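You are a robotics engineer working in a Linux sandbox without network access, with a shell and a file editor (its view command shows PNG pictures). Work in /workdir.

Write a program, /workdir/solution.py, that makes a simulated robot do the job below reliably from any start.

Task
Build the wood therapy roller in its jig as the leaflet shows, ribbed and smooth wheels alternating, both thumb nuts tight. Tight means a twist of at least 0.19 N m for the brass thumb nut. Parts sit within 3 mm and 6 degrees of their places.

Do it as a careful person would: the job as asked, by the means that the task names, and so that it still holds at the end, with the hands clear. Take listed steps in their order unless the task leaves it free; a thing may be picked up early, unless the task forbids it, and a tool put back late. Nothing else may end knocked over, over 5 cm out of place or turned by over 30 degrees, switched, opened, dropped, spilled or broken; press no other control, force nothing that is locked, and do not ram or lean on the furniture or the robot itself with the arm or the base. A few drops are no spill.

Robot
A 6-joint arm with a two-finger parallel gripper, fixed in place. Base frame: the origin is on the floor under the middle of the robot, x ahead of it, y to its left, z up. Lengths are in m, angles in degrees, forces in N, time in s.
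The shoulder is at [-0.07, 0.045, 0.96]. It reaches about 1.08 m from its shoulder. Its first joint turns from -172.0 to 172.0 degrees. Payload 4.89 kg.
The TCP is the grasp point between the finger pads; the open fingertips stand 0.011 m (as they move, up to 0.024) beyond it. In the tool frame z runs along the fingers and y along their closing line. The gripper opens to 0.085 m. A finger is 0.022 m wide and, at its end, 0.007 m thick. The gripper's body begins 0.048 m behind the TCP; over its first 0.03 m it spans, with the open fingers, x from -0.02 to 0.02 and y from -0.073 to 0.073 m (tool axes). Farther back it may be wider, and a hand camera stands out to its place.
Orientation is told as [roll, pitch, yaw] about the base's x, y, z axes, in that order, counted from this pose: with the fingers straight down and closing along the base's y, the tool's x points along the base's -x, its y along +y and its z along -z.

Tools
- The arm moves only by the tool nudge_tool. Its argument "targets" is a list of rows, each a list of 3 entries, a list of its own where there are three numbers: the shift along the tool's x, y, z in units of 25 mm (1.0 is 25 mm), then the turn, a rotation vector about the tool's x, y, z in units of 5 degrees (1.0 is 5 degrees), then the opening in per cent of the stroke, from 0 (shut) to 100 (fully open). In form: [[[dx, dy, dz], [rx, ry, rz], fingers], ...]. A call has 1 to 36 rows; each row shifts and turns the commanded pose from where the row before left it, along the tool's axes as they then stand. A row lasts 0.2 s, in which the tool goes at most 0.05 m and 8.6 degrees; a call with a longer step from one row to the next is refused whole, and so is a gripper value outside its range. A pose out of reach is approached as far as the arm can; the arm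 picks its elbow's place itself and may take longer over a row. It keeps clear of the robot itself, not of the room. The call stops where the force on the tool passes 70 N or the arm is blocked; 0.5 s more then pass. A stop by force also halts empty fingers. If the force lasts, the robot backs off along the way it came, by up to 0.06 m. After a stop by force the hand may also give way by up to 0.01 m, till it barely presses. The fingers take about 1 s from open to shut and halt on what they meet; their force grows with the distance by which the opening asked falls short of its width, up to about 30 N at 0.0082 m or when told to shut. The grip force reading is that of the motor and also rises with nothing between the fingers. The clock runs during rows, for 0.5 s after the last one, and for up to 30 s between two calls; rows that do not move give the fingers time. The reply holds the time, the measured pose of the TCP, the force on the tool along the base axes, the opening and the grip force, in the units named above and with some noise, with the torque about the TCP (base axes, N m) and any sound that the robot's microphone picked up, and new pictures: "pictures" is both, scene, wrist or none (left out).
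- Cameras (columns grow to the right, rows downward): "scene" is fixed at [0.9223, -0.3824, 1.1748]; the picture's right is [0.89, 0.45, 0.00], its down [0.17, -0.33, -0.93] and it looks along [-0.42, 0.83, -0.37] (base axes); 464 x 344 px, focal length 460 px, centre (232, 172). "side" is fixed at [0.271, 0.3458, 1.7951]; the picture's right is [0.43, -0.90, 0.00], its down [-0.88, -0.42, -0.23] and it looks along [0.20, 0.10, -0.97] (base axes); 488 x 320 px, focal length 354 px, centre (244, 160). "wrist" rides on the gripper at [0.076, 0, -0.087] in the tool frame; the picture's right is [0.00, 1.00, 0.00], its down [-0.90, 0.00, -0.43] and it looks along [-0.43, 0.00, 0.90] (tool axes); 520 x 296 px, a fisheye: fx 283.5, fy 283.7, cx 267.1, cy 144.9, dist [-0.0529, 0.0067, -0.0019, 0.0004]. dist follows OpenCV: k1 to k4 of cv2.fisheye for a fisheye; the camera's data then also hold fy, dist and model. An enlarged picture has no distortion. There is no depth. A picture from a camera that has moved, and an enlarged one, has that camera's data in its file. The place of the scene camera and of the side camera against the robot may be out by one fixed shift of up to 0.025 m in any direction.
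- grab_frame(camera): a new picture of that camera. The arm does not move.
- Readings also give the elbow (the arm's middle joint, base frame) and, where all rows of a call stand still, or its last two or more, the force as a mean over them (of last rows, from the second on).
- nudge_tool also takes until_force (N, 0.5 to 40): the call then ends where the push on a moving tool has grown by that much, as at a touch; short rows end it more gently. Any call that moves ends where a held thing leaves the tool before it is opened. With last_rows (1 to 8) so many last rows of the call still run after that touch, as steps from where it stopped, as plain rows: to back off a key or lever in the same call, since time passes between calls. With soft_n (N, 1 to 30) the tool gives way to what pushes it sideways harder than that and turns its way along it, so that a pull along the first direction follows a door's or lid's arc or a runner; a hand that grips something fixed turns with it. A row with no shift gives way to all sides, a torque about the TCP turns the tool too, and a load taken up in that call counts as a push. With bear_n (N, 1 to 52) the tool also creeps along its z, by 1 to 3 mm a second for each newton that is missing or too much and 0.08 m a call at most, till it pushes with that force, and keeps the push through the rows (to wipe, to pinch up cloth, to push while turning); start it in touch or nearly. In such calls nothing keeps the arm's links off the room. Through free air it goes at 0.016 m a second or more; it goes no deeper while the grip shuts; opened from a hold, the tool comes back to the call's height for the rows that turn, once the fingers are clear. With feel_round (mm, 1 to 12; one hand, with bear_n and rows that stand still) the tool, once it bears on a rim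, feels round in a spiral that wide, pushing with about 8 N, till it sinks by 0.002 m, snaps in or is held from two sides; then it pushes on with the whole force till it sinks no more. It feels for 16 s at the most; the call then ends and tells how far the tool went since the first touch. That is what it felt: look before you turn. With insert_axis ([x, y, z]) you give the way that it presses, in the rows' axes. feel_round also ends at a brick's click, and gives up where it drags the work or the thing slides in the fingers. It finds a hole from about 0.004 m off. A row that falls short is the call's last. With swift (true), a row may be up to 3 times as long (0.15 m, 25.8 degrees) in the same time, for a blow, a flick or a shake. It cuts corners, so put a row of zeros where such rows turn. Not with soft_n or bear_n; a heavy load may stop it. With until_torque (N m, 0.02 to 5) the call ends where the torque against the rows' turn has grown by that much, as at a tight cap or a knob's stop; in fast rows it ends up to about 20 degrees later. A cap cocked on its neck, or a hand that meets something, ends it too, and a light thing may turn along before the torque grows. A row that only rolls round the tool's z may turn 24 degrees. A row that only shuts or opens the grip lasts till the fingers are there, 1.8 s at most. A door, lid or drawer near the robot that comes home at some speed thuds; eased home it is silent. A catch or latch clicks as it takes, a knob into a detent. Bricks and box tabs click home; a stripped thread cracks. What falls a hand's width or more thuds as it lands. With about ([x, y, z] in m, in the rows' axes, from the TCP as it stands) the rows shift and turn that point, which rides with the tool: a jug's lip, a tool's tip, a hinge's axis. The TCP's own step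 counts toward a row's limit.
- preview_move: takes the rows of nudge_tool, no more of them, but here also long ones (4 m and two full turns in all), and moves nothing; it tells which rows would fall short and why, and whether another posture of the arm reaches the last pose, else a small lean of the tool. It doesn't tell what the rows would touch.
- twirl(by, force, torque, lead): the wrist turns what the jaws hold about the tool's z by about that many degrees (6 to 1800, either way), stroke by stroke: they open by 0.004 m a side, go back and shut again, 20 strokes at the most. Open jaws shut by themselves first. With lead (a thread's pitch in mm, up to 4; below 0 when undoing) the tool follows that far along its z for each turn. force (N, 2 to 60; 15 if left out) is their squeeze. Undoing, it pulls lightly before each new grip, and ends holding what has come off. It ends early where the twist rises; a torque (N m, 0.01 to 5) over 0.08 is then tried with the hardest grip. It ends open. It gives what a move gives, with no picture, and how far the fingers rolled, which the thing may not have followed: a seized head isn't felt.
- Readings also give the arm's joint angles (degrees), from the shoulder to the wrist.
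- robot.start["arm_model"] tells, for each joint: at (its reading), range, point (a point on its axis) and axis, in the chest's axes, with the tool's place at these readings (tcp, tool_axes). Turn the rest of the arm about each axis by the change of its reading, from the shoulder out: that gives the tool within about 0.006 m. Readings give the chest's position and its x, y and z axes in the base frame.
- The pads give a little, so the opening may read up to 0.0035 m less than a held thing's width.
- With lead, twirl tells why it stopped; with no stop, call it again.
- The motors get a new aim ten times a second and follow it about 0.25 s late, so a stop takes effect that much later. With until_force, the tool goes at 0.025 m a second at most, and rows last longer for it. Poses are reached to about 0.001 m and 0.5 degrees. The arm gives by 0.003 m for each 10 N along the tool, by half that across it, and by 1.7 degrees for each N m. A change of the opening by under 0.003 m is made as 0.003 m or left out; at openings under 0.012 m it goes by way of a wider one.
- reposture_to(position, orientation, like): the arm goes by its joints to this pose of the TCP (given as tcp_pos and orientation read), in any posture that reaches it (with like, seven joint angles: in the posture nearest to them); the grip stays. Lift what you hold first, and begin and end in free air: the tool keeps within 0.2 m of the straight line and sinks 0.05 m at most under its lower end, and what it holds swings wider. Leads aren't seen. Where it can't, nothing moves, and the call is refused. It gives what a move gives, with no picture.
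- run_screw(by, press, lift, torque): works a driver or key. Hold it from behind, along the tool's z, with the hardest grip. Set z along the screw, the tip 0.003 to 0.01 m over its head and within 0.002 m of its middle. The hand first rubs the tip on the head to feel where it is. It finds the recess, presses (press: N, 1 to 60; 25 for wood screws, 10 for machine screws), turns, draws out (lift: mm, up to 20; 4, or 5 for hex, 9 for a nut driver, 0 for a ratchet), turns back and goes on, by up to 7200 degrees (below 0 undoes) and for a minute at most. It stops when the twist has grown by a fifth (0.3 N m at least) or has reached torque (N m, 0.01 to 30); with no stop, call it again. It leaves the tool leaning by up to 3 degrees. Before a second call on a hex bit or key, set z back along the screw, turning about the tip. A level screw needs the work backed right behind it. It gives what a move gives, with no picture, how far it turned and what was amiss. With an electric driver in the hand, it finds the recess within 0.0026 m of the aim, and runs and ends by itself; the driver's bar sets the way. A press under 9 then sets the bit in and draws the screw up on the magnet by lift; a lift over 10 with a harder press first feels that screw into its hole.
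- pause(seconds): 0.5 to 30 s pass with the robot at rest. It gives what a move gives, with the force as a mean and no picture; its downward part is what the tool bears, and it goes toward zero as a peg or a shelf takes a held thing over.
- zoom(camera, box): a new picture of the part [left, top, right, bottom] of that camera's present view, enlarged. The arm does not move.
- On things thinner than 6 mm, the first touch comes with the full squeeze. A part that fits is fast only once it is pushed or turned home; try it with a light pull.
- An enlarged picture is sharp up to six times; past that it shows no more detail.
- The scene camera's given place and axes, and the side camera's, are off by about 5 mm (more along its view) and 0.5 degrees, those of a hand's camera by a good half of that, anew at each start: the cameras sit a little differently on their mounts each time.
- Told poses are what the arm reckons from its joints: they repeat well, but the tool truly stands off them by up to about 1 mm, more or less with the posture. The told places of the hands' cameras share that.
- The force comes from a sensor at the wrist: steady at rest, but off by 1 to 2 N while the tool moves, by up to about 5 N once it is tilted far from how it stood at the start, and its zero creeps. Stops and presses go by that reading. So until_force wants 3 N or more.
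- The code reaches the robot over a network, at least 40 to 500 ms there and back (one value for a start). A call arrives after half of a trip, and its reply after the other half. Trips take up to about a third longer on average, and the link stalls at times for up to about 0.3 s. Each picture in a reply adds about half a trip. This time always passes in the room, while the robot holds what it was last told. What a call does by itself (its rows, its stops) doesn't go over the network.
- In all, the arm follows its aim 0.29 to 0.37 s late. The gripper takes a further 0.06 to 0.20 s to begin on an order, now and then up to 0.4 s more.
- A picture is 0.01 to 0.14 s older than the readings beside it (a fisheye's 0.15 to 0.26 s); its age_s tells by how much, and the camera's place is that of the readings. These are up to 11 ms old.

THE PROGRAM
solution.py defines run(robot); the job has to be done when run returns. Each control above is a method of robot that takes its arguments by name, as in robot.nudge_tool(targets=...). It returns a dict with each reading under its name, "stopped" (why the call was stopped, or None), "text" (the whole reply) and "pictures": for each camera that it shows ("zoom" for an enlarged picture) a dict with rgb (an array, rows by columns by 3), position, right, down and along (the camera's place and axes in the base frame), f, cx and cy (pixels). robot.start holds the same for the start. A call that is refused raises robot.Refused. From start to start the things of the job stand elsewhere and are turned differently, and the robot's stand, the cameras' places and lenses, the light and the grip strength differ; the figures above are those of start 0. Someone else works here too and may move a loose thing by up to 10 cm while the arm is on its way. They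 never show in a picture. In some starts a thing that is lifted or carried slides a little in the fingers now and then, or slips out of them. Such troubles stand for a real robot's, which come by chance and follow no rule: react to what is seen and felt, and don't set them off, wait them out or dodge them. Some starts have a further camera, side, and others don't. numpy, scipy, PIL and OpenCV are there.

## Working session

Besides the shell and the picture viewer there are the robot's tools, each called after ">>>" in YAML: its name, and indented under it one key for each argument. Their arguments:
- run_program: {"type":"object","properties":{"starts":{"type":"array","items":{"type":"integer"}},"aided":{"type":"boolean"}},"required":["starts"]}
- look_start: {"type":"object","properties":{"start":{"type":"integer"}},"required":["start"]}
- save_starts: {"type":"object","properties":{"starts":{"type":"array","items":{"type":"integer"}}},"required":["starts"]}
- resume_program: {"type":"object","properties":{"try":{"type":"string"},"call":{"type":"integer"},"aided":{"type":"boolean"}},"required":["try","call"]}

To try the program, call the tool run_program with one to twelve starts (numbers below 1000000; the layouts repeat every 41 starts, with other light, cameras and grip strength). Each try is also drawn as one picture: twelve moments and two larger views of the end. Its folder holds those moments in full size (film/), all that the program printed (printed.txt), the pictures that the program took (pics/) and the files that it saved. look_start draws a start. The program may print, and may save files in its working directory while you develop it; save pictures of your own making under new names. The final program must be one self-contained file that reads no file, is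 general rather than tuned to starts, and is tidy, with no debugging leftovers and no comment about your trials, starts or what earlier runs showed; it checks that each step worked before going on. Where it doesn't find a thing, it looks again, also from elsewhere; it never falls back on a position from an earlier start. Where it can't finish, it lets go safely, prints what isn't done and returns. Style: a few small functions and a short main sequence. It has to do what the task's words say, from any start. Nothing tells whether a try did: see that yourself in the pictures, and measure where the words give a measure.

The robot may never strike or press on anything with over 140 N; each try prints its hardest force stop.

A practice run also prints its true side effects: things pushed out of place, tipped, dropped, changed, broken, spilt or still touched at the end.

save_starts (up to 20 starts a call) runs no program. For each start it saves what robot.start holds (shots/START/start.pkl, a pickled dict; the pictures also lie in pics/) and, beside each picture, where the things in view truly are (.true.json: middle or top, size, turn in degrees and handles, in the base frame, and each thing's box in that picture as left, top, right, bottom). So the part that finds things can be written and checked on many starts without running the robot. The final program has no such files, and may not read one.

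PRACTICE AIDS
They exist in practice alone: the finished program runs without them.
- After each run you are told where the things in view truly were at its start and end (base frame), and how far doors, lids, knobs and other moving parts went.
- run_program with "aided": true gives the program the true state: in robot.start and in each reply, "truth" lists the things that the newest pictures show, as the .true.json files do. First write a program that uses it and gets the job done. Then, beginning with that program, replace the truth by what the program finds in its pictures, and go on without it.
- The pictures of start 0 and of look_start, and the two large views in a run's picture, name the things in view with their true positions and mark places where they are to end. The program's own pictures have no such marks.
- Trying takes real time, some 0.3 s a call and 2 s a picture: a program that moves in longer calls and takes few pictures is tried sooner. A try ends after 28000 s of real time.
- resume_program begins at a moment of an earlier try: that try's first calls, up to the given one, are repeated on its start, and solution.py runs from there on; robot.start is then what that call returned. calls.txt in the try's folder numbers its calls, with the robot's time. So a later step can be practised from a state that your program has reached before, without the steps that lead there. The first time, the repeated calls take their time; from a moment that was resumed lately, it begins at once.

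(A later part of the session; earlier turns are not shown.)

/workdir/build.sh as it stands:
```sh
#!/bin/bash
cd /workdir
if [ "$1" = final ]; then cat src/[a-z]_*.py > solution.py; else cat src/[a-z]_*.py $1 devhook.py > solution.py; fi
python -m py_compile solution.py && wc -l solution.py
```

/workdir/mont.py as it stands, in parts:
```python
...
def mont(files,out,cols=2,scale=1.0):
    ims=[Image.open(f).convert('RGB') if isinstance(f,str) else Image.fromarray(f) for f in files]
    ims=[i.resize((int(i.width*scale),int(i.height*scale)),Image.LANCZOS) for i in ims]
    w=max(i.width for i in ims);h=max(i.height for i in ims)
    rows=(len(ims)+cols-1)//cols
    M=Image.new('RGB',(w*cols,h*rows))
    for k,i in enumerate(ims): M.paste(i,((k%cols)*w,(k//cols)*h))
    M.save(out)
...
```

View /workdir/runs/030_start33/film.png

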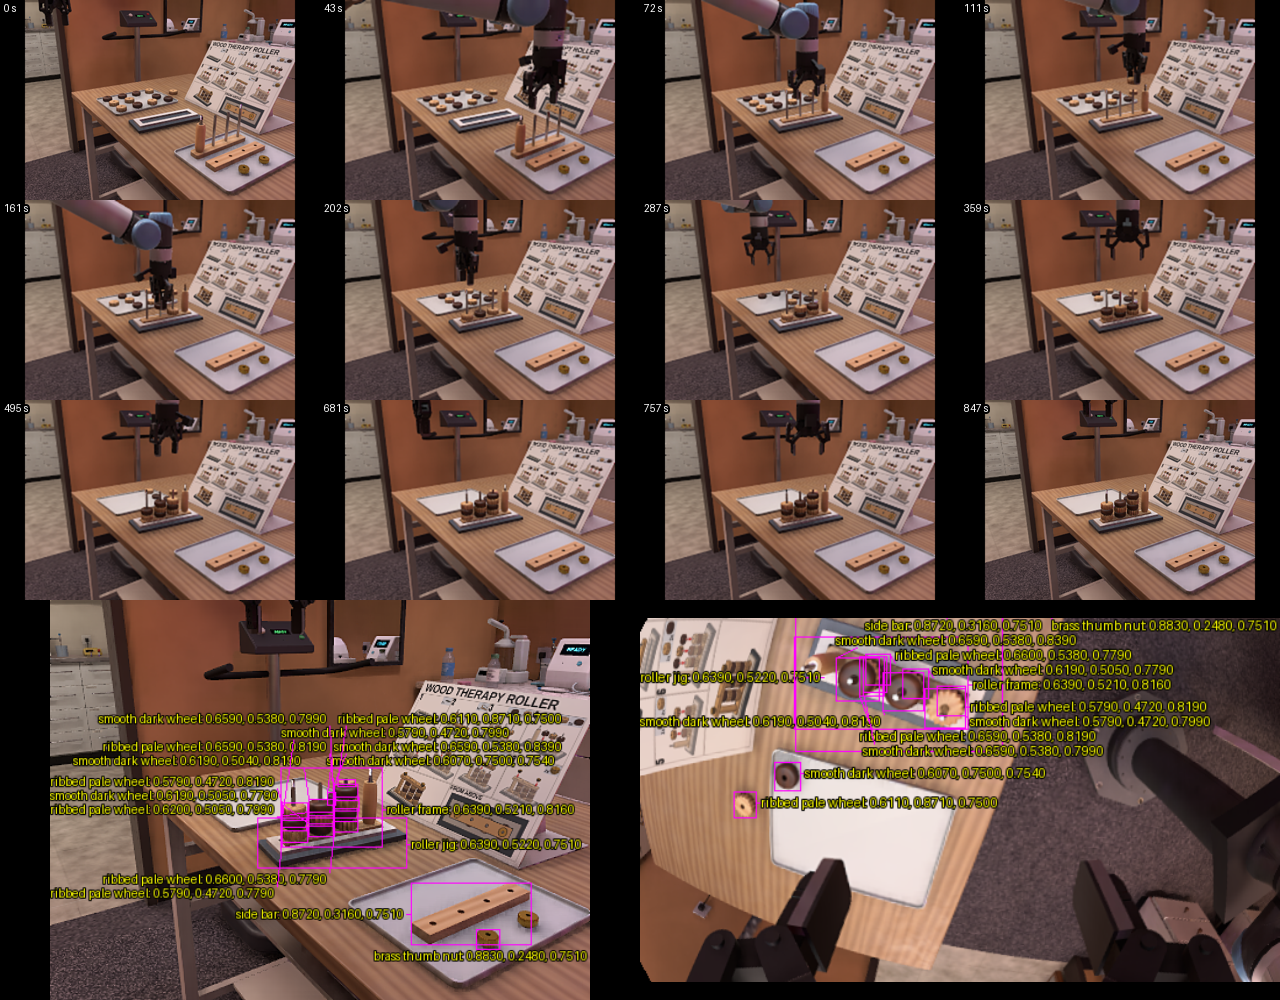

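View /workdir/runs/030_start39/film.png

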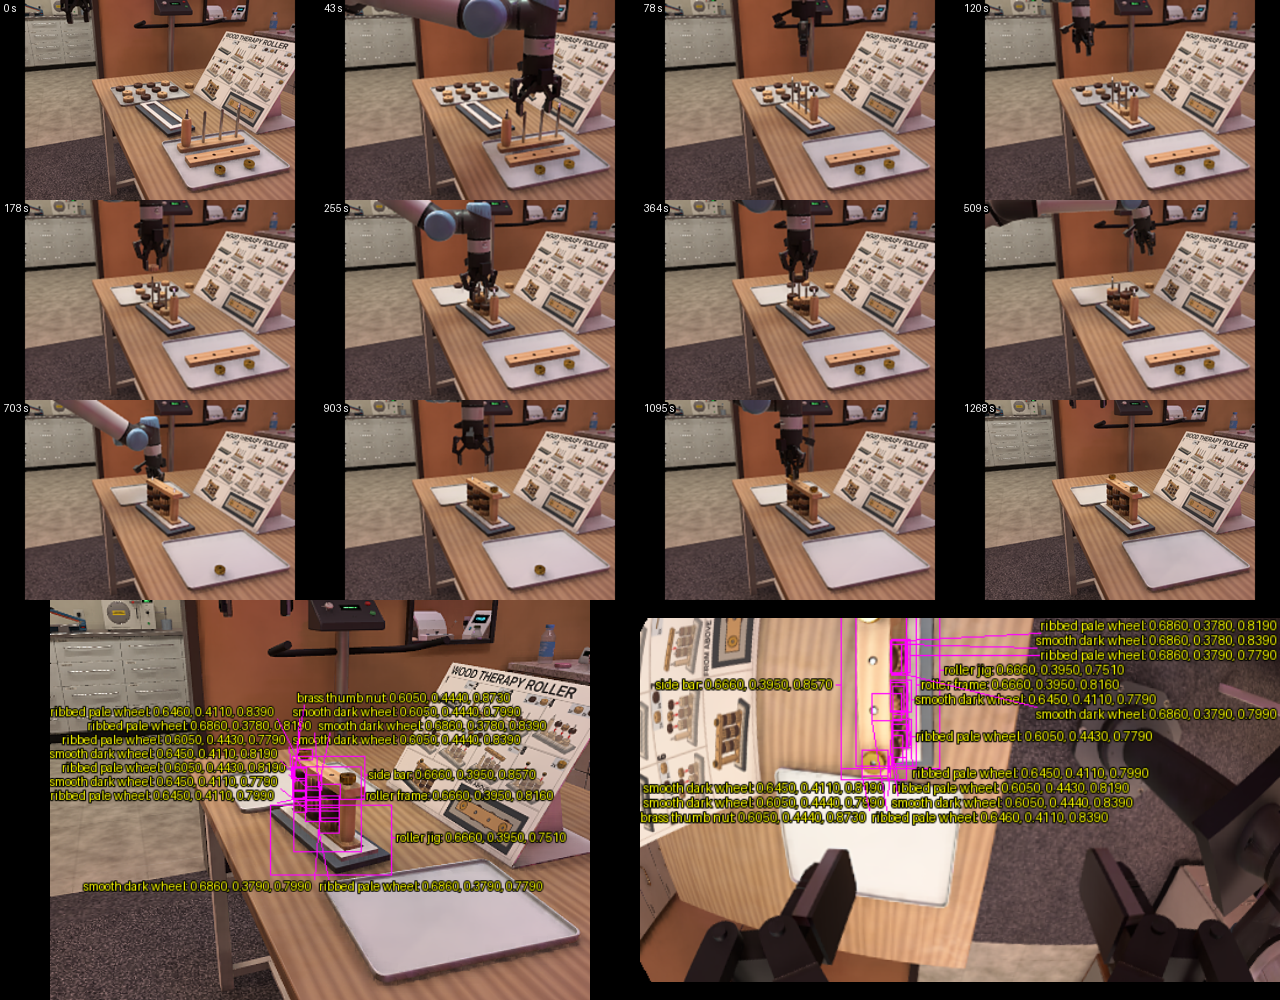

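View /workdir/runs/030_start40/film.png

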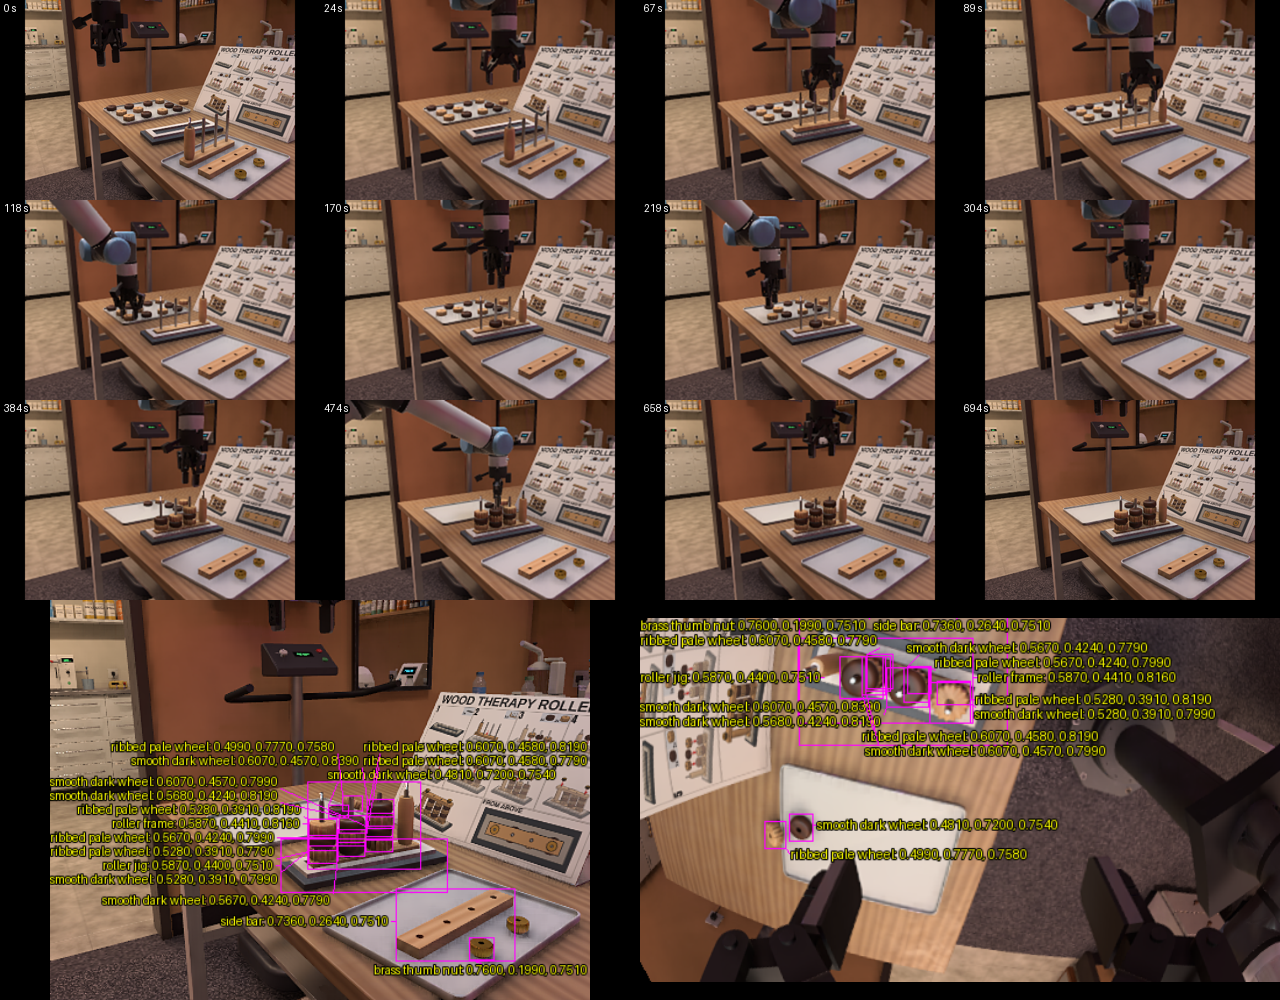

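```bash
cd /workdir && cat mont.py; for s in 33 39 40; do echo == $s; grep -v preview_move runs/030_start$s/calls.txt | awk '{printf "%s:%s:%s ", $1,$2,substr($4,1,2)}' | tail -c 2300; echo; done; cat runs/030_start33/pics/533_zoom.json | head -50; ls runs/030_start33/pics/*.png | tail -50 | xargs -n1 basename | tr '\n' ' '
```

```text
import sys
from PIL import Image
def mont(files,out,cols=2,scale=1.0):
    ims=[Image.open(f).convert('RGB') if isinstance(f,str) else Image.fromarray(f) for f in files]
    ims=[i.resize((int(i.width*scale),int(i.height*scale)),Image.LANCZOS) for i in ims]
    w=max(i.width for i in ims);h=max(i.height for i in ims)
    rows=(len(ims)+cols-1)//cols
    M=Image.new('RGB',(w*cols,h*rows))
    for k,i in enumerate(ims): M.paste(i,((k%cols)*w,(k//cols)*h))
    M.save(out)
if __name__=='__main__':
    mont(sys.argv[4:],sys.argv[1],int(sys.argv[2]),float(sys.argv[3]))
== 33
34:447.6:gr 235:450.5:nu 236:450.7:gr 237:453.2:nu 238:453.5:gr 239:457.2:nu 240:457.4:zo 241:464.9:nu 242:465.2:zo 243:469.7:nu 244:470.0:gr 245:472.7:nu 246:472.9:gr 247:475.8:nu 248:476.1:gr 249:478.6:nu 250:478.8:gr 251:482.7:nu 252:483.0:zo 253:490.5:nu 254:490.9:zo 266:498.8:nu 267:499.1:zo 279:504.7:nu 280:504.9:zo 281:509.6:nu 282:509.8:gr 283:512.5:nu 284:512.8:gr 285:515.7:nu 286:516.0:gr 287:518.5:nu 288:518.7:gr 289:522.9:nu 290:523.1:zo 291:530.6:nu 292:530.9:zo 304:538.8:nu 305:539.1:zo 313:543.9:nu 314:544.2:zo 318:549.6:nu 319:549.9:gr 320:552.6:nu 321:552.9:gr 322:555.9:nu 323:556.1:gr 324:558.7:nu 325:558.9:gr 327:564.7:nu 328:569.8:nu 329:570.0:zo 330:572.9:nu 331:574.7:nu 332:577.0:nu 333:577.2:zo 334:579.3:nu 336:581.8:nu 337:584.9:nu 338:587.4:nu 339:588.9:nu 340:591.3:nu 342:593.3:nu 343:593.6:zo 344:596.1:nu 345:601.4:nu 346:601.6:zo 347:604.4:nu 348:606.2:nu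 349:608.5:nu 350:608.8:zo 351:610.9:nu 352:613.1:nu 353:615.8:nu 354:616.1:gr 355:616.5:zo 356:618.5:nu 357:622.4:nu 358:624.0:nu 359:625.9:nu 360:626.2:zo 365:630.7:nu 366:631.0:zo 372:636.0:nu 373:641.2:nu 374:641.5:zo 375:644.3:nu 376:646.1:nu 377:648.4:nu 378:648.7:zo 379:650.8:nu 383:653.7:nu 384:656.6:nu 385:656.9:gr 386:657.4:zo 387:659.4:nu 388:662.3:nu 389:663.9:nu 390:665.8:nu 391:666.1:zo 399:671.3:nu 400:671.5:zo 401:675.4:nu 402:675.6:gr 403:678.3:nu 404:678.6:gr 405:681.5:nu 406:681.8:gr 407:684.3:nu 408:684.6:gr 409:688.4:nu 410:688.7:zo 411:696.2:nu 412:696.5:zo 425:704.5:nu 426:704.8:zo 427:709.5:nu 428:709.8:gr 429:712.4:nu 430:712.7:gr 431:715.6:nu 432:715.9:gr 433:718.4:nu 434:718.6:gr 435:722.7:nu 436:723.0:zo 437:730.5:nu 438:730.7:zo 450:738.8:nu 451:739.0:zo 452:743.8:nu 453:744.0:gr 454:746.7:nu 455:746.9:gr 456:749.8:nu 457:750.1:gr 458:752.6:nu 459:753.0:gr 460:756.7:nu 461:757.0:zo 462:764.5:nu 463:764.8:zo 464:769.8:nu 465:770.0:gr 466:772.7:nu 467:773.0:gr 468:775.8:nu 469:776.1:gr 470:778.6:nu 471:778.8:gr 472:782.8:nu 473:783.0:zo 474:790.5:nu 475:790.8:zo 481:797.4:nu 482:797.7:zo 487:802.2:nu 488:802.5:zo 501:809.6:nu 502:809.9:zo 514:815.4:nu 515:815.7:zo 516:820.3:nu 517:820.5:gr 518:823.2:nu 519:823.5:gr 520:826.4:nu 521:826.7:gr 522:829.2:nu 523:829.5:gr 524:833.6:nu 525:833.8:zo 526:841.3:nu 527:841.6:zo 528:842.9:nu 529:844.2:nu 530:846.4:nu 
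== 39
zo 387:661.8:nu 388:662.0:zo 391:665.1:nu 392:665.3:gr 393:667.5:nu 394:667.7:gr 395:670.4:nu 396:670.6:gr 397:673.0:nu 398:673.2:gr 402:678.9:nu 403:683.8:nu 404:684.0:zo 405:686.6:nu 406:688.2:nu 407:689.6:nu 408:689.8:zo 409:691.7:nu 411:694.0:nu 412:699.2:nu 413:701.6:nu 414:702.7:nu 415:704.9:nu 416:706.6:nu 417:706.8:zo 418:708.8:nu 419:713.7:nu 420:713.9:zo 421:716.5:nu 422:718.1:nu 423:719.5:nu 424:719.7:zo 425:721.6:nu 426:723.3:nu 427:727.1:nu 428:727.3:gr 429:727.5:zo 430:729.4:nu 431:731.0:nu 432:731.2:zo 433:794.7:tw 434:794.9:zo 435:856.6:tw 436:856.8:zo 437:894.5:tw 438:894.6:zo 439:895.8:nu 440:897.1:nu 441:902.9:nu 442:903.1:zo 443:908.1:nu 444:908.3:zo 451:913.0:nu 452:913.2:zo 453:916.1:nu 454:916.4:gr 455:918.6:nu 456:918.8:gr 457:921.5:nu 458:921.6:gr 459:924.1:nu 460:924.3:gr 461:929.6:nu 462:929.8:zo 463:937.0:nu 464:937.2:zo 466:943.3:nu 467:943.5:zo 471:946.6:nu 472:951.5:nu 473:951.7:zo 474:954.3:nu 475:956.0:nu 476:957.4:nu 477:957.5:zo 478:959.4:nu 480:961.5:nu 481:964.9:nu 482:965.1:gr 483:965.4:zo 484:967.2:nu 485:968.8:nu 486:969.1:zo 487:1032.4:tw 488:1032.6:zo 489:1094.8:tw 490:1095.0:zo 491:1096.5:nu 492:1097.7:nu 493:1103.0:nu 494:1103.2:zo 495:1106.1:nu 496:1106.3:gr 497:1108.5:nu 498:1108.7:gr 499:1111.4:nu 500:1111.5:gr 501:1114.0:nu 502:1114.2:gr 503:1119.7:nu 504:1119.8:zo 505:1124.5:nu 506:1124.7:zo 507:1128.4:nu 508:1128.5:zo 509:1133.6:nu 510:1133.8:zo 511:1137.2:nu 512:1137.4:gr 513:1139.7:nu 514:1139.8:gr 515:1142.5:nu 516:1142.7:gr 517:1145.1:nu 518:1145.3:gr 519:1150.4:nu 520:1150.6:zo 521:1157.8:nu 522:1158.0:zo 523:1163.4:nu 524:1163.6:gr 525:1165.8:nu 526:1166.0:gr 527:1168.7:nu 528:1168.9:gr 529:1171.3:nu 530:1171.5:gr 531:1176.8:nu 532:1177.0:zo 533:1184.2:nu 534:1184.4:zo 535:1190.3:nu 536:1190.5:gr 537:1192.7:nu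 538:1192.9:gr 539:1195.6:nu 540:1195.8:gr 541:1198.2:nu 542:1198.4:gr 543:1203.2:nu 544:1203.4:zo 545:1210.7:nu 546:1210.9:zo 547:1216.6:nu 548:1216.7:gr 549:1219.0:nu 550:1219.2:gr 551:1221.8:nu 552:1222.0:gr 553:1224.5:nu 554:1224.7:gr 555:1229.7:nu 556:1229.9:zo 557:1237.2:nu 558:1237.4:zo 559:1242.8:nu 560:1243.0:gr 561:1245.2:nu 562:1245.4:gr 563:1248.1:nu 564:1248.2:gr 565:1250.7:nu 566:1250.9:gr 567:1256.1:nu 568:1256.3:zo 569:1263.6:nu 570:1263.8:zo 571:1264.8:nu 572:1266.0:nu 573:1267.9:nu 
== 40
06:367.7:nu 207:367.9:zo 208:369.8:nu 209:371.8:nu 210:374.8:nu 211:374.9:gr 212:375.2:zo 213:377.1:nu 214:380.5:nu 215:381.9:nu 216:383.8:nu 217:383.9:zo 218:387.2:nu 219:387.4:zo 220:390.2:nu 221:395.2:nu 222:395.4:zo 223:398.1:nu 224:399.8:nu 225:402.0:nu 226:402.2:zo 227:404.1:nu 228:406.1:nu 229:409.3:nu 230:409.5:gr 231:409.7:zo 232:411.6:nu 233:412.8:nu 234:414.0:nu 235:417.6:nu 236:419.0:nu 237:420.8:nu 238:420.9:zo 240:424.6:nu 241:424.8:zo 244:429.1:nu 245:434.1:nu 246:434.3:zo 247:436.9:nu 248:438.6:nu 249:440.9:nu 250:441.1:zo 251:443.0:nu 253:445.2:nu 254:448.6:nu 255:448.7:gr 256:449.0:zo 257:450.9:nu 258:452.1:nu 259:455.8:nu 260:457.0:nu 261:458.9:nu 262:459.0:zo 263:461.9:nu 264:462.1:zo 265:466.0:nu 266:471.1:nu 267:471.2:zo 268:473.9:nu 269:475.6:nu 270:477.9:nu 271:478.0:zo 272:479.9:nu 273:481.7:nu 274:484.4:nu 275:484.5:gr 276:484.8:zo 277:486.6:nu 278:487.8:nu 279:490.6:nu 280:492.0:nu 281:493.4:nu 282:493.5:zo 288:497.4:nu 289:497.6:zo 292:502.2:nu 293:502.4:gr 294:504.9:nu 295:505.0:gr 296:507.7:nu 297:507.9:gr 298:510.2:nu 299:510.3:gr 301:515.6:nu 302:520.8:nu 303:520.9:zo 304:523.5:nu 305:525.2:nu 306:527.5:nu 307:527.6:zo 308:529.6:nu 310:531.2:nu 311:532.6:nu 313:533.9:nu 314:537.1:nu 315:537.3:zo 316:540.2:nu 317:540.4:gr 318:542.7:nu 319:542.8:gr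 320:545.5:nu 321:545.7:gr 322:548.2:nu 323:548.3:gr 324:551.8:nu 325:552.0:zo 326:556.7:nu 327:556.8:zo 328:560.3:nu 329:560.5:gr 330:563.0:nu 331:563.1:gr 332:565.8:nu 333:566.0:gr 334:568.3:nu 335:568.4:gr 336:572.3:nu 337:572.5:zo 338:579.8:nu 339:579.9:zo 340:584.5:nu 341:584.7:gr 342:587.2:nu 343:587.3:gr 344:590.0:nu 345:590.2:gr 346:592.5:nu 347:592.6:gr 348:596.1:nu 349:596.3:zo 350:603.6:nu 351:603.7:zo 352:608.5:nu 353:608.6:gr 354:611.1:nu 355:611.3:gr 356:614.0:nu 357:614.1:gr 358:616.4:nu 359:616.6:gr 360:620.3:nu 361:620.4:zo 362:627.8:nu 363:627.9:zo 364:633.5:nu 365:633.6:zo 366:637.1:nu 367:637.3:gr 368:639.5:nu 369:639.7:gr 370:642.4:nu 371:642.6:gr 372:645.1:nu 373:645.2:gr 374:650.3:nu 375:650.5:zo 376:657.8:nu 377:657.9:zo 379:662.8:nu 380:663.0:zo 382:665.4:nu 383:665.6:zo 384:669.9:nu 385:670.0:gr 386:672.5:nu 387:672.7:gr 388:675.4:nu 389:675.5:gr 390:677.8:nu 391:678.0:gr 392:681.5:nu 393:681.6:zo 394:689.0:nu 395:689.1:zo 396:690.2:nu 397:691.4:nu 398:693.4:nu 
{"position": [0.5396, 0.6593, 1.0081], "right": [-0.8065, 0.5912, 0.0029], "down": [0.5346, 0.7273, 0.4306], "along": [0.2525, 0.3488, -0.9026], "f": 1122.2, "cx": 281.6, "cy": 263.6, "age_s": 0.211}377_zoom.png 388_zoom.png 391_zoom.png 395_zoom.png 400_wrist.png 401_zoom.png 406_zoom.png 412_zoom.png 420_zoom.png 425_zoom.png 432_wrist.png 433_zoom.png 438_zoom.png 447_zoom.png 449_wrist.png 451_wrist.png 454_wrist.png 456_wrist.png 458_zoom.png 460_zoom.png 474_zoom.png 476_wrist.png 478_wrist.png 480_wrist.png 483_wrist.png 485_zoom.png 487_zoom.png 500_zoom.png 502_wrist.png 504_wrist.png 506_wrist.png 508_wrist.png 511_zoom.png 513_zoom.png 515_wrist.png 517_wrist.png 519_wrist.png 521_wrist.png 523_zoom.png 525_zoom.png 533_zoom.png 539_zoom.png 553_zoom.png 566_zoom.png 568_wrist.png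 570_wrist.png 572_wrist.png 574_wrist.png 576_zoom.png 579_zoom.png 
```

```bash
cd /workdir && python - <<'E'
import glob
from mont import mont
def pics(s): return [p for p in sorted(glob.glob(f'runs/030_start{s}/pics/*.png')) if '/000_' not in p]
def idx(s):
    c=[l.split() for l in open(f'runs/030_start{s}/calls.txt')]
    n=[int(l[0]) for l in c if l[0].isdigit() and l[-1] in('zoom','grab_frame')]
    P=pics(s); print(len(n),len(P)); return dict(zip(n,P))
I=idx(33); mont([I[k] for k in (400,426,451,482,488,502,515,412)],'tmp/a33.png',4,0.6)
I=idx(39); mont([I[k] for k in (432,434,436,438,486,488,490,494)],'tmp/a39.png',4,0.65)
I=idx(40); mont([I[k] for k in (289,303,307,315,365,380,383,325)],'tmp/a40.png',4,0.6)
E
```

```text
149 149
183 183
135 135
```

View /workdir/tmp/a33.png

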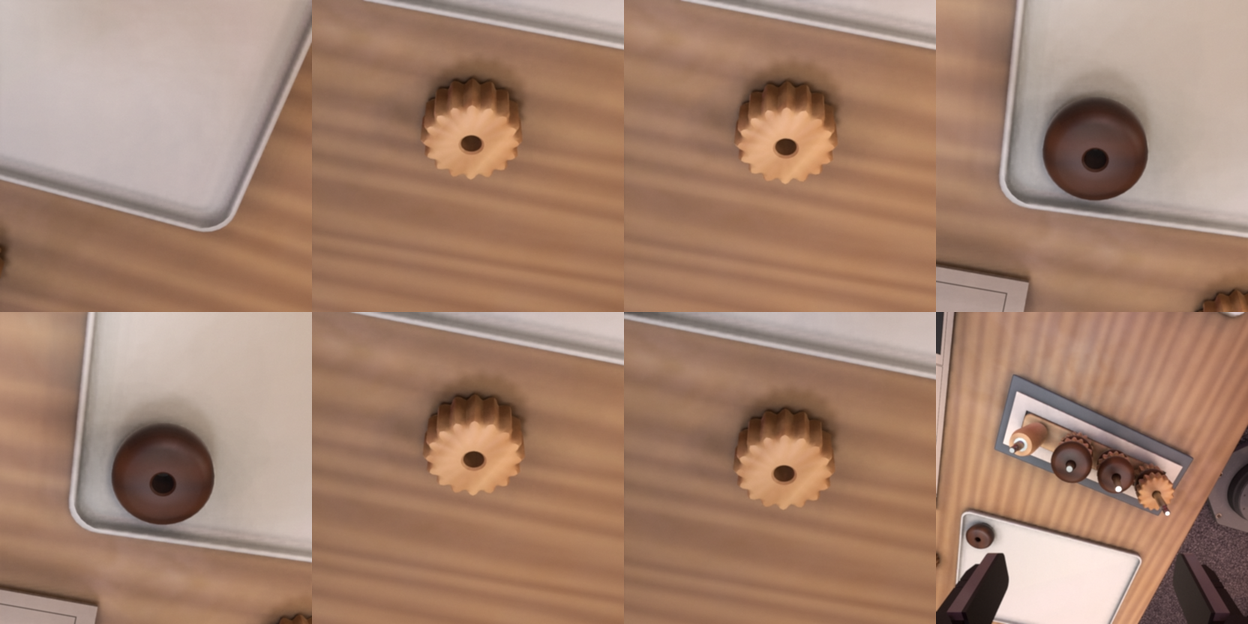

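View /workdir/tmp/a39.png

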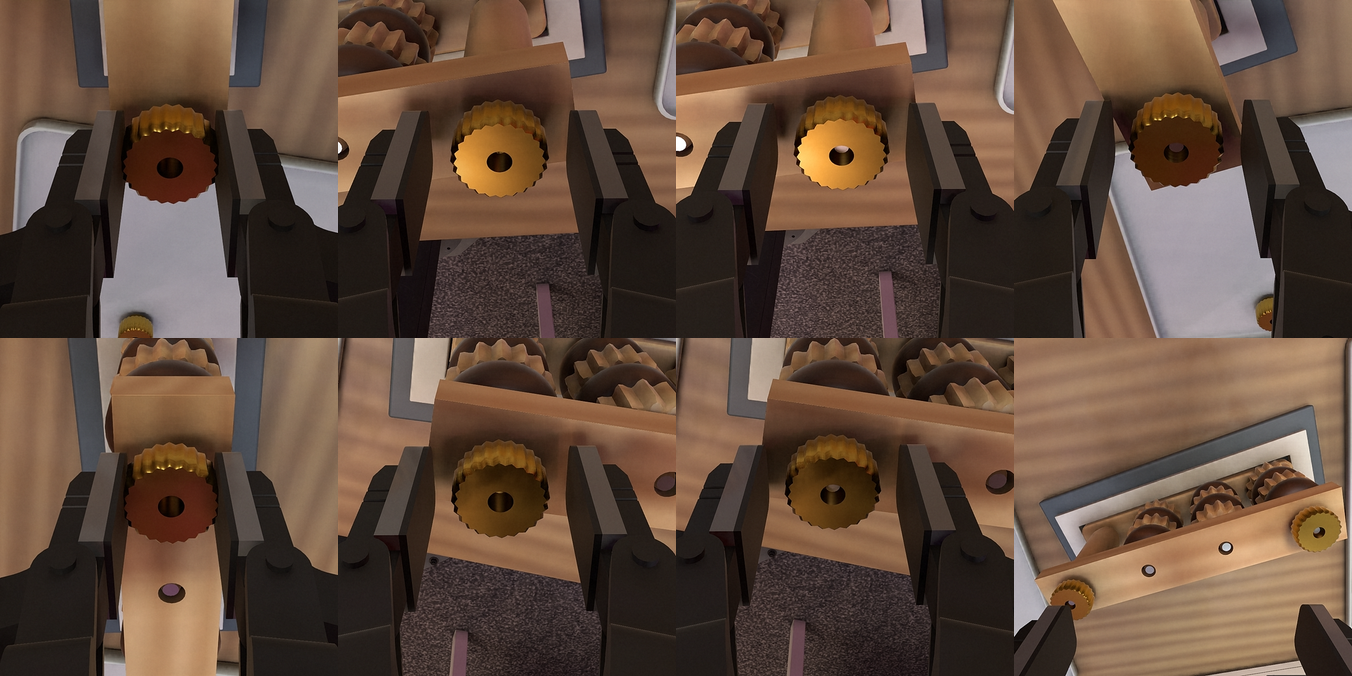

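View /workdir/tmp/a40.png

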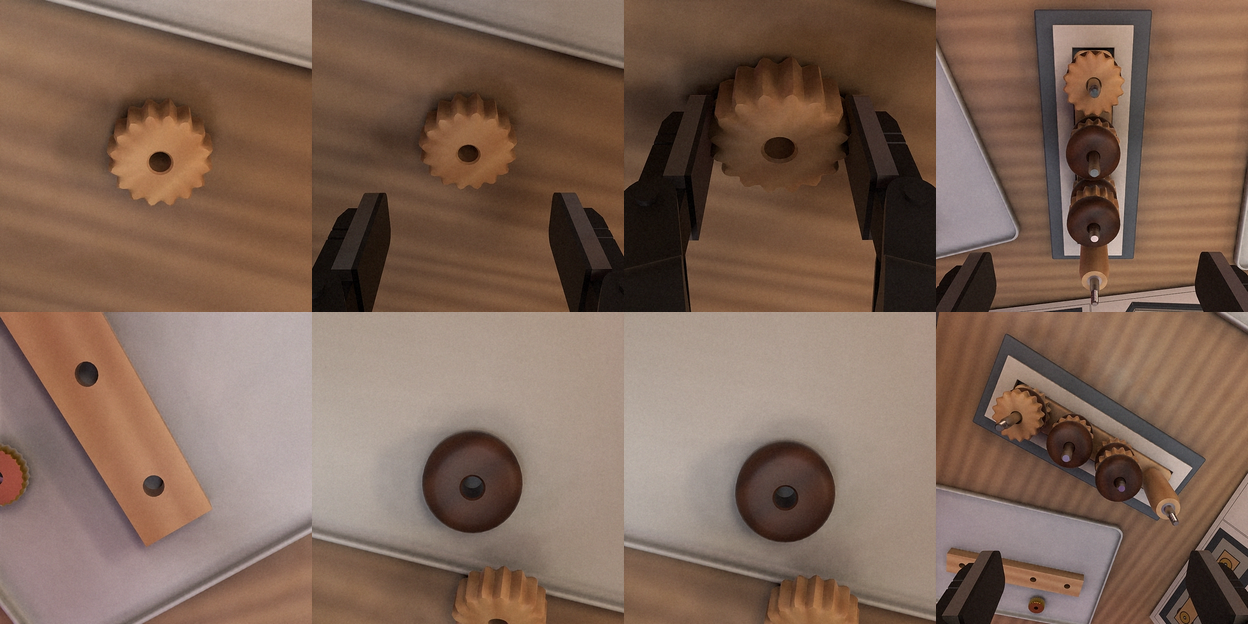

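```bash
cd /workdir && ./build.sh
```

```text
1152 solution.py
```

>>> run_program:
  starts: [33,39,40]
  aided: true

```text
start 33: the program ran to its end; ended at 1054 s after 906 calls; force stops 0; side effects: none; picture: runs/031_start33/film.png
truly, at the start (base frame, m): roller jig middle [0.639, 0.522, 0.751], turned 39.0 degrees; roller frame middle [0.826, 0.362, 0.805], turned 45.0 degrees; side bar middle [0.872, 0.316, 0.751], turned 45.0 degrees; ribbed pale wheel middle [0.441, 0.695, 0.754], turned -45.0 degrees; smooth dark wheel middle [0.336, 0.695, 0.754], turned -45.0 degrees; ribbed pale wheel middle [0.493, 0.852, 0.754], turned -45.0 degrees; smooth dark wheel middle [0.607, 0.75, 0.754], turned 148.0 degrees; ribbed pale wheel middle [0.441, 0.59, 0.754], turned -45.0 degrees; smooth dark wheel middle [0.547, 0.774, 0.754], turned -140.0 degrees; ribbed pale wheel middle [0.388, 0.643, 0.754], turned -45.0 degrees; smooth dark wheel middle [0.441, 0.8, 0.754], turned -45.0 degrees; ribbed pale wheel middle [0.545, 0.695, 0.754], turned -45.0 degrees; smooth dark wheel middle [0.388, 0.747, 0.754], turned -45.0 degrees; ribbed pale wheel middle [0.611, 0.871, 0.75], turned 23.0 degrees; smooth dark wheel middle [0.493, 0.643, 0.754], turned -45.0 degrees; brass thumb nut middle [0.883, 0.248, 0.751], turned -45.0 degrees
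truly, at the end (base frame, m): roller jig middle [0.639, 0.522, 0.751], turned 39.0 degrees; roller frame middle [0.64, 0.522, 0.816], turned -141.0 degrees; side bar middle [0.872, 0.316, 0.751], turned 45.0 degrees; ribbed pale wheel middle [0.62, 0.506, 0.799], turned -72.0 degrees; smooth dark wheel middle [0.62, 0.505, 0.779], turned -14.0 degrees; ribbed pale wheel middle [0.58, 0.473, 0.819], turned 18.0 degrees; smooth dark wheel middle [0.607, 0.75, 0.754], turned 148.0 degrees; ribbed pale wheel middle [0.661, 0.538, 0.779], turned -84.0 degrees; smooth dark wheel middle [0.661, 0.538, 0.839], turned -129.0 degrees; ribbed pale wheel middle [0.58, 0.473, 0.779], turned -65.0 degrees; smooth dark wheel middle [0.62, 0.505, 0.819], turned -141.0 degrees; ribbed pale wheel middle [0.661, 0.539, 0.819], turned 8.0 degrees; smooth dark wheel middle [0.58, 0.473, 0.799], turned -111.0 degrees; ribbed pale wheel middle [0.611, 0.871, 0.75], turned 23.0 degrees; smooth dark wheel middle [0.66, 0.539, 0.799], turned 13.0 degrees; brass thumb nut middle [0.883, 0.248, 0.751], turned -45.0 degrees
Stopped, because no ribbed wheel is to be seen. Not done: wheel 4 on rod 2, wheel 4 on rod 3, the side bar, the first thumb nut, the second thumb nut.

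start 39: the program ran to its end; ended at 1250 s after 528 calls; force stops 0; side effects: none; picture: runs/031_start39/film.png
truly, at the start (base frame, m): roller jig middle [0.666, 0.395, 0.751], turned 142.0 degrees; roller frame middle [0.868, 0.281, 0.805], turned 41.0 degrees; side bar middle [0.911, 0.231, 0.751], turned 41.0 degrees; ribbed pale wheel middle [0.476, 0.589, 0.754], turned -45.0 degrees; smooth dark wheel middle [0.371, 0.589, 0.754], turned -45.0 degrees; ribbed pale wheel middle [0.528, 0.746, 0.754], turned -45.0 degrees; smooth dark wheel middle [0.528, 0.641, 0.754], turned -45.0 degrees; ribbed pale wheel middle [0.476, 0.484, 0.754], turned -45.0 degrees; smooth dark wheel middle [0.597, 0.682, 0.754], turned -81.0 degrees; ribbed pale wheel middle [0.436, 0.543, 0.754], turned 125.0 degrees; smooth dark wheel middle [0.476, 0.694, 0.754], turned -45.0 degrees; ribbed pale wheel middle [0.581, 0.589, 0.754], turned -45.0 degrees; smooth dark wheel middle [0.423, 0.663, 0.754], turned 121.0 degrees; ribbed pale wheel middle [0.641, 0.77, 0.75], turned -161.0 degrees; smooth dark wheel middle [0.528, 0.537, 0.754], turned -45.0 degrees; brass thumb nut middle [0.917, 0.163, 0.751], turned -49.0 degrees
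truly, at the end (base frame, m): roller jig middle [0.666, 0.395, 0.751], turned 142.0 degrees; roller frame middle [0.666, 0.394, 0.816], turned 141.0 degrees; side bar middle [0.666, 0.394, 0.857], turned -39.0 degrees; ribbed pale wheel middle [0.646, 0.41, 0.839], turned -148.0 degrees; smooth dark wheel middle [0.645, 0.411, 0.779], turned -82.0 degrees; ribbed pale wheel middle [0.687, 0.378, 0.819], turned -92.0 degrees; smooth dark wheel middle [0.646, 0.411, 0.819], turned -148.0 degrees; ribbed pale wheel middle [0.686, 0.378, 0.779], turned -163.0 degrees; smooth dark wheel middle [0.606, 0.444, 0.839], turned -177.0 degrees; ribbed pale wheel middle [0.606, 0.443, 0.779], turned -29.0 degrees; smooth dark wheel middle [0.686, 0.378, 0.839], turned -74.0 degrees; ribbed pale wheel middle [0.646, 0.411, 0.799], turned -77.0 degrees; smooth dark wheel middle [0.605, 0.443, 0.799], turned -60.0 degrees; ribbed pale wheel middle [0.606, 0.444, 0.819], turned 106.0 degrees; smooth dark wheel middle [0.686, 0.378, 0.799], turned -78.0 degrees; brass thumb nut middle [0.727, 0.346, 0.872], turned -111.0 degrees

start 40: the program ran to its end; ended at 1102 s after 439 calls; force stops 0; side effects: none; picture: runs/031_start40/film.png
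truly, at the start (base frame, m): roller jig middle [0.587, 0.44, 0.751], turned 40.0 degrees; roller frame middle [0.683, 0.301, 0.805], turned 55.0 degrees; side bar middle [0.736, 0.264, 0.751], turned 55.0 degrees; ribbed pale wheel middle [0.37, 0.625, 0.754], turned -45.0 degrees; smooth dark wheel middle [0.249, 0.627, 0.754], turned 159.0 degrees; ribbed pale wheel middle [0.422, 0.782, 0.754], turned -45.0 degrees; smooth dark wheel middle [0.481, 0.72, 0.754], turned 10.0 degrees; ribbed pale wheel middle [0.37, 0.52, 0.754], turned -45.0 degrees; smooth dark wheel middle [0.527, 0.677, 0.754], turned -45.0 degrees; ribbed pale wheel middle [0.317, 0.572, 0.754], turned -45.0 degrees; smooth dark wheel middle [0.38, 0.728, 0.754], turned -180.0 degrees; ribbed pale wheel middle [0.474, 0.625, 0.754], turned -45.0 degrees; smooth dark wheel middle [0.314, 0.666, 0.754], turned 85.0 degrees; ribbed pale wheel middle [0.531, 0.803, 0.75], turned 16.0 degrees; smooth dark wheel middle [0.422, 0.572, 0.754], turned -45.0 degrees; brass thumb nut middle [0.76, 0.199, 0.751], turned -35.0 degrees
truly, at the end (base frame, m): roller jig middle [0.587, 0.44, 0.751], turned 40.0 degrees; roller frame middle [0.586, 0.44, 0.816], turned 39.0 degrees; side bar middle [0.586, 0.44, 0.857], turned 39.0 degrees; ribbed pale wheel middle [0.606, 0.456, 0.799], turned -67.0 degrees; smooth dark wheel middle [0.606, 0.457, 0.779], turned 112.0 degrees; ribbed pale wheel middle [0.647, 0.49, 0.819], turned -9.0 degrees; smooth dark wheel middle [0.647, 0.49, 0.839], turned -3.0 degrees; ribbed pale wheel middle [0.566, 0.424, 0.779], turned -83.0 degrees; smooth dark wheel middle [0.566, 0.424, 0.839], turned -10.0 degrees; ribbed pale wheel middle [0.647, 0.49, 0.779],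 turned -75.0 degrees; smooth dark wheel middle [0.607, 0.457, 0.819], turned 147.0 degrees; ribbed pale wheel middle [0.567, 0.424, 0.819], turned 4.0 degrees; smooth dark wheel middle [0.647, 0.49, 0.799], turned 5.0 degrees; ribbed pale wheel middle [0.607, 0.457, 0.839], turned -14.0 degrees; smooth dark wheel middle [0.566, 0.423, 0.799], turned -141.0 degrees; brass thumb nut middle [0.526, 0.39, 0.872], turned -44.0 degrees
```

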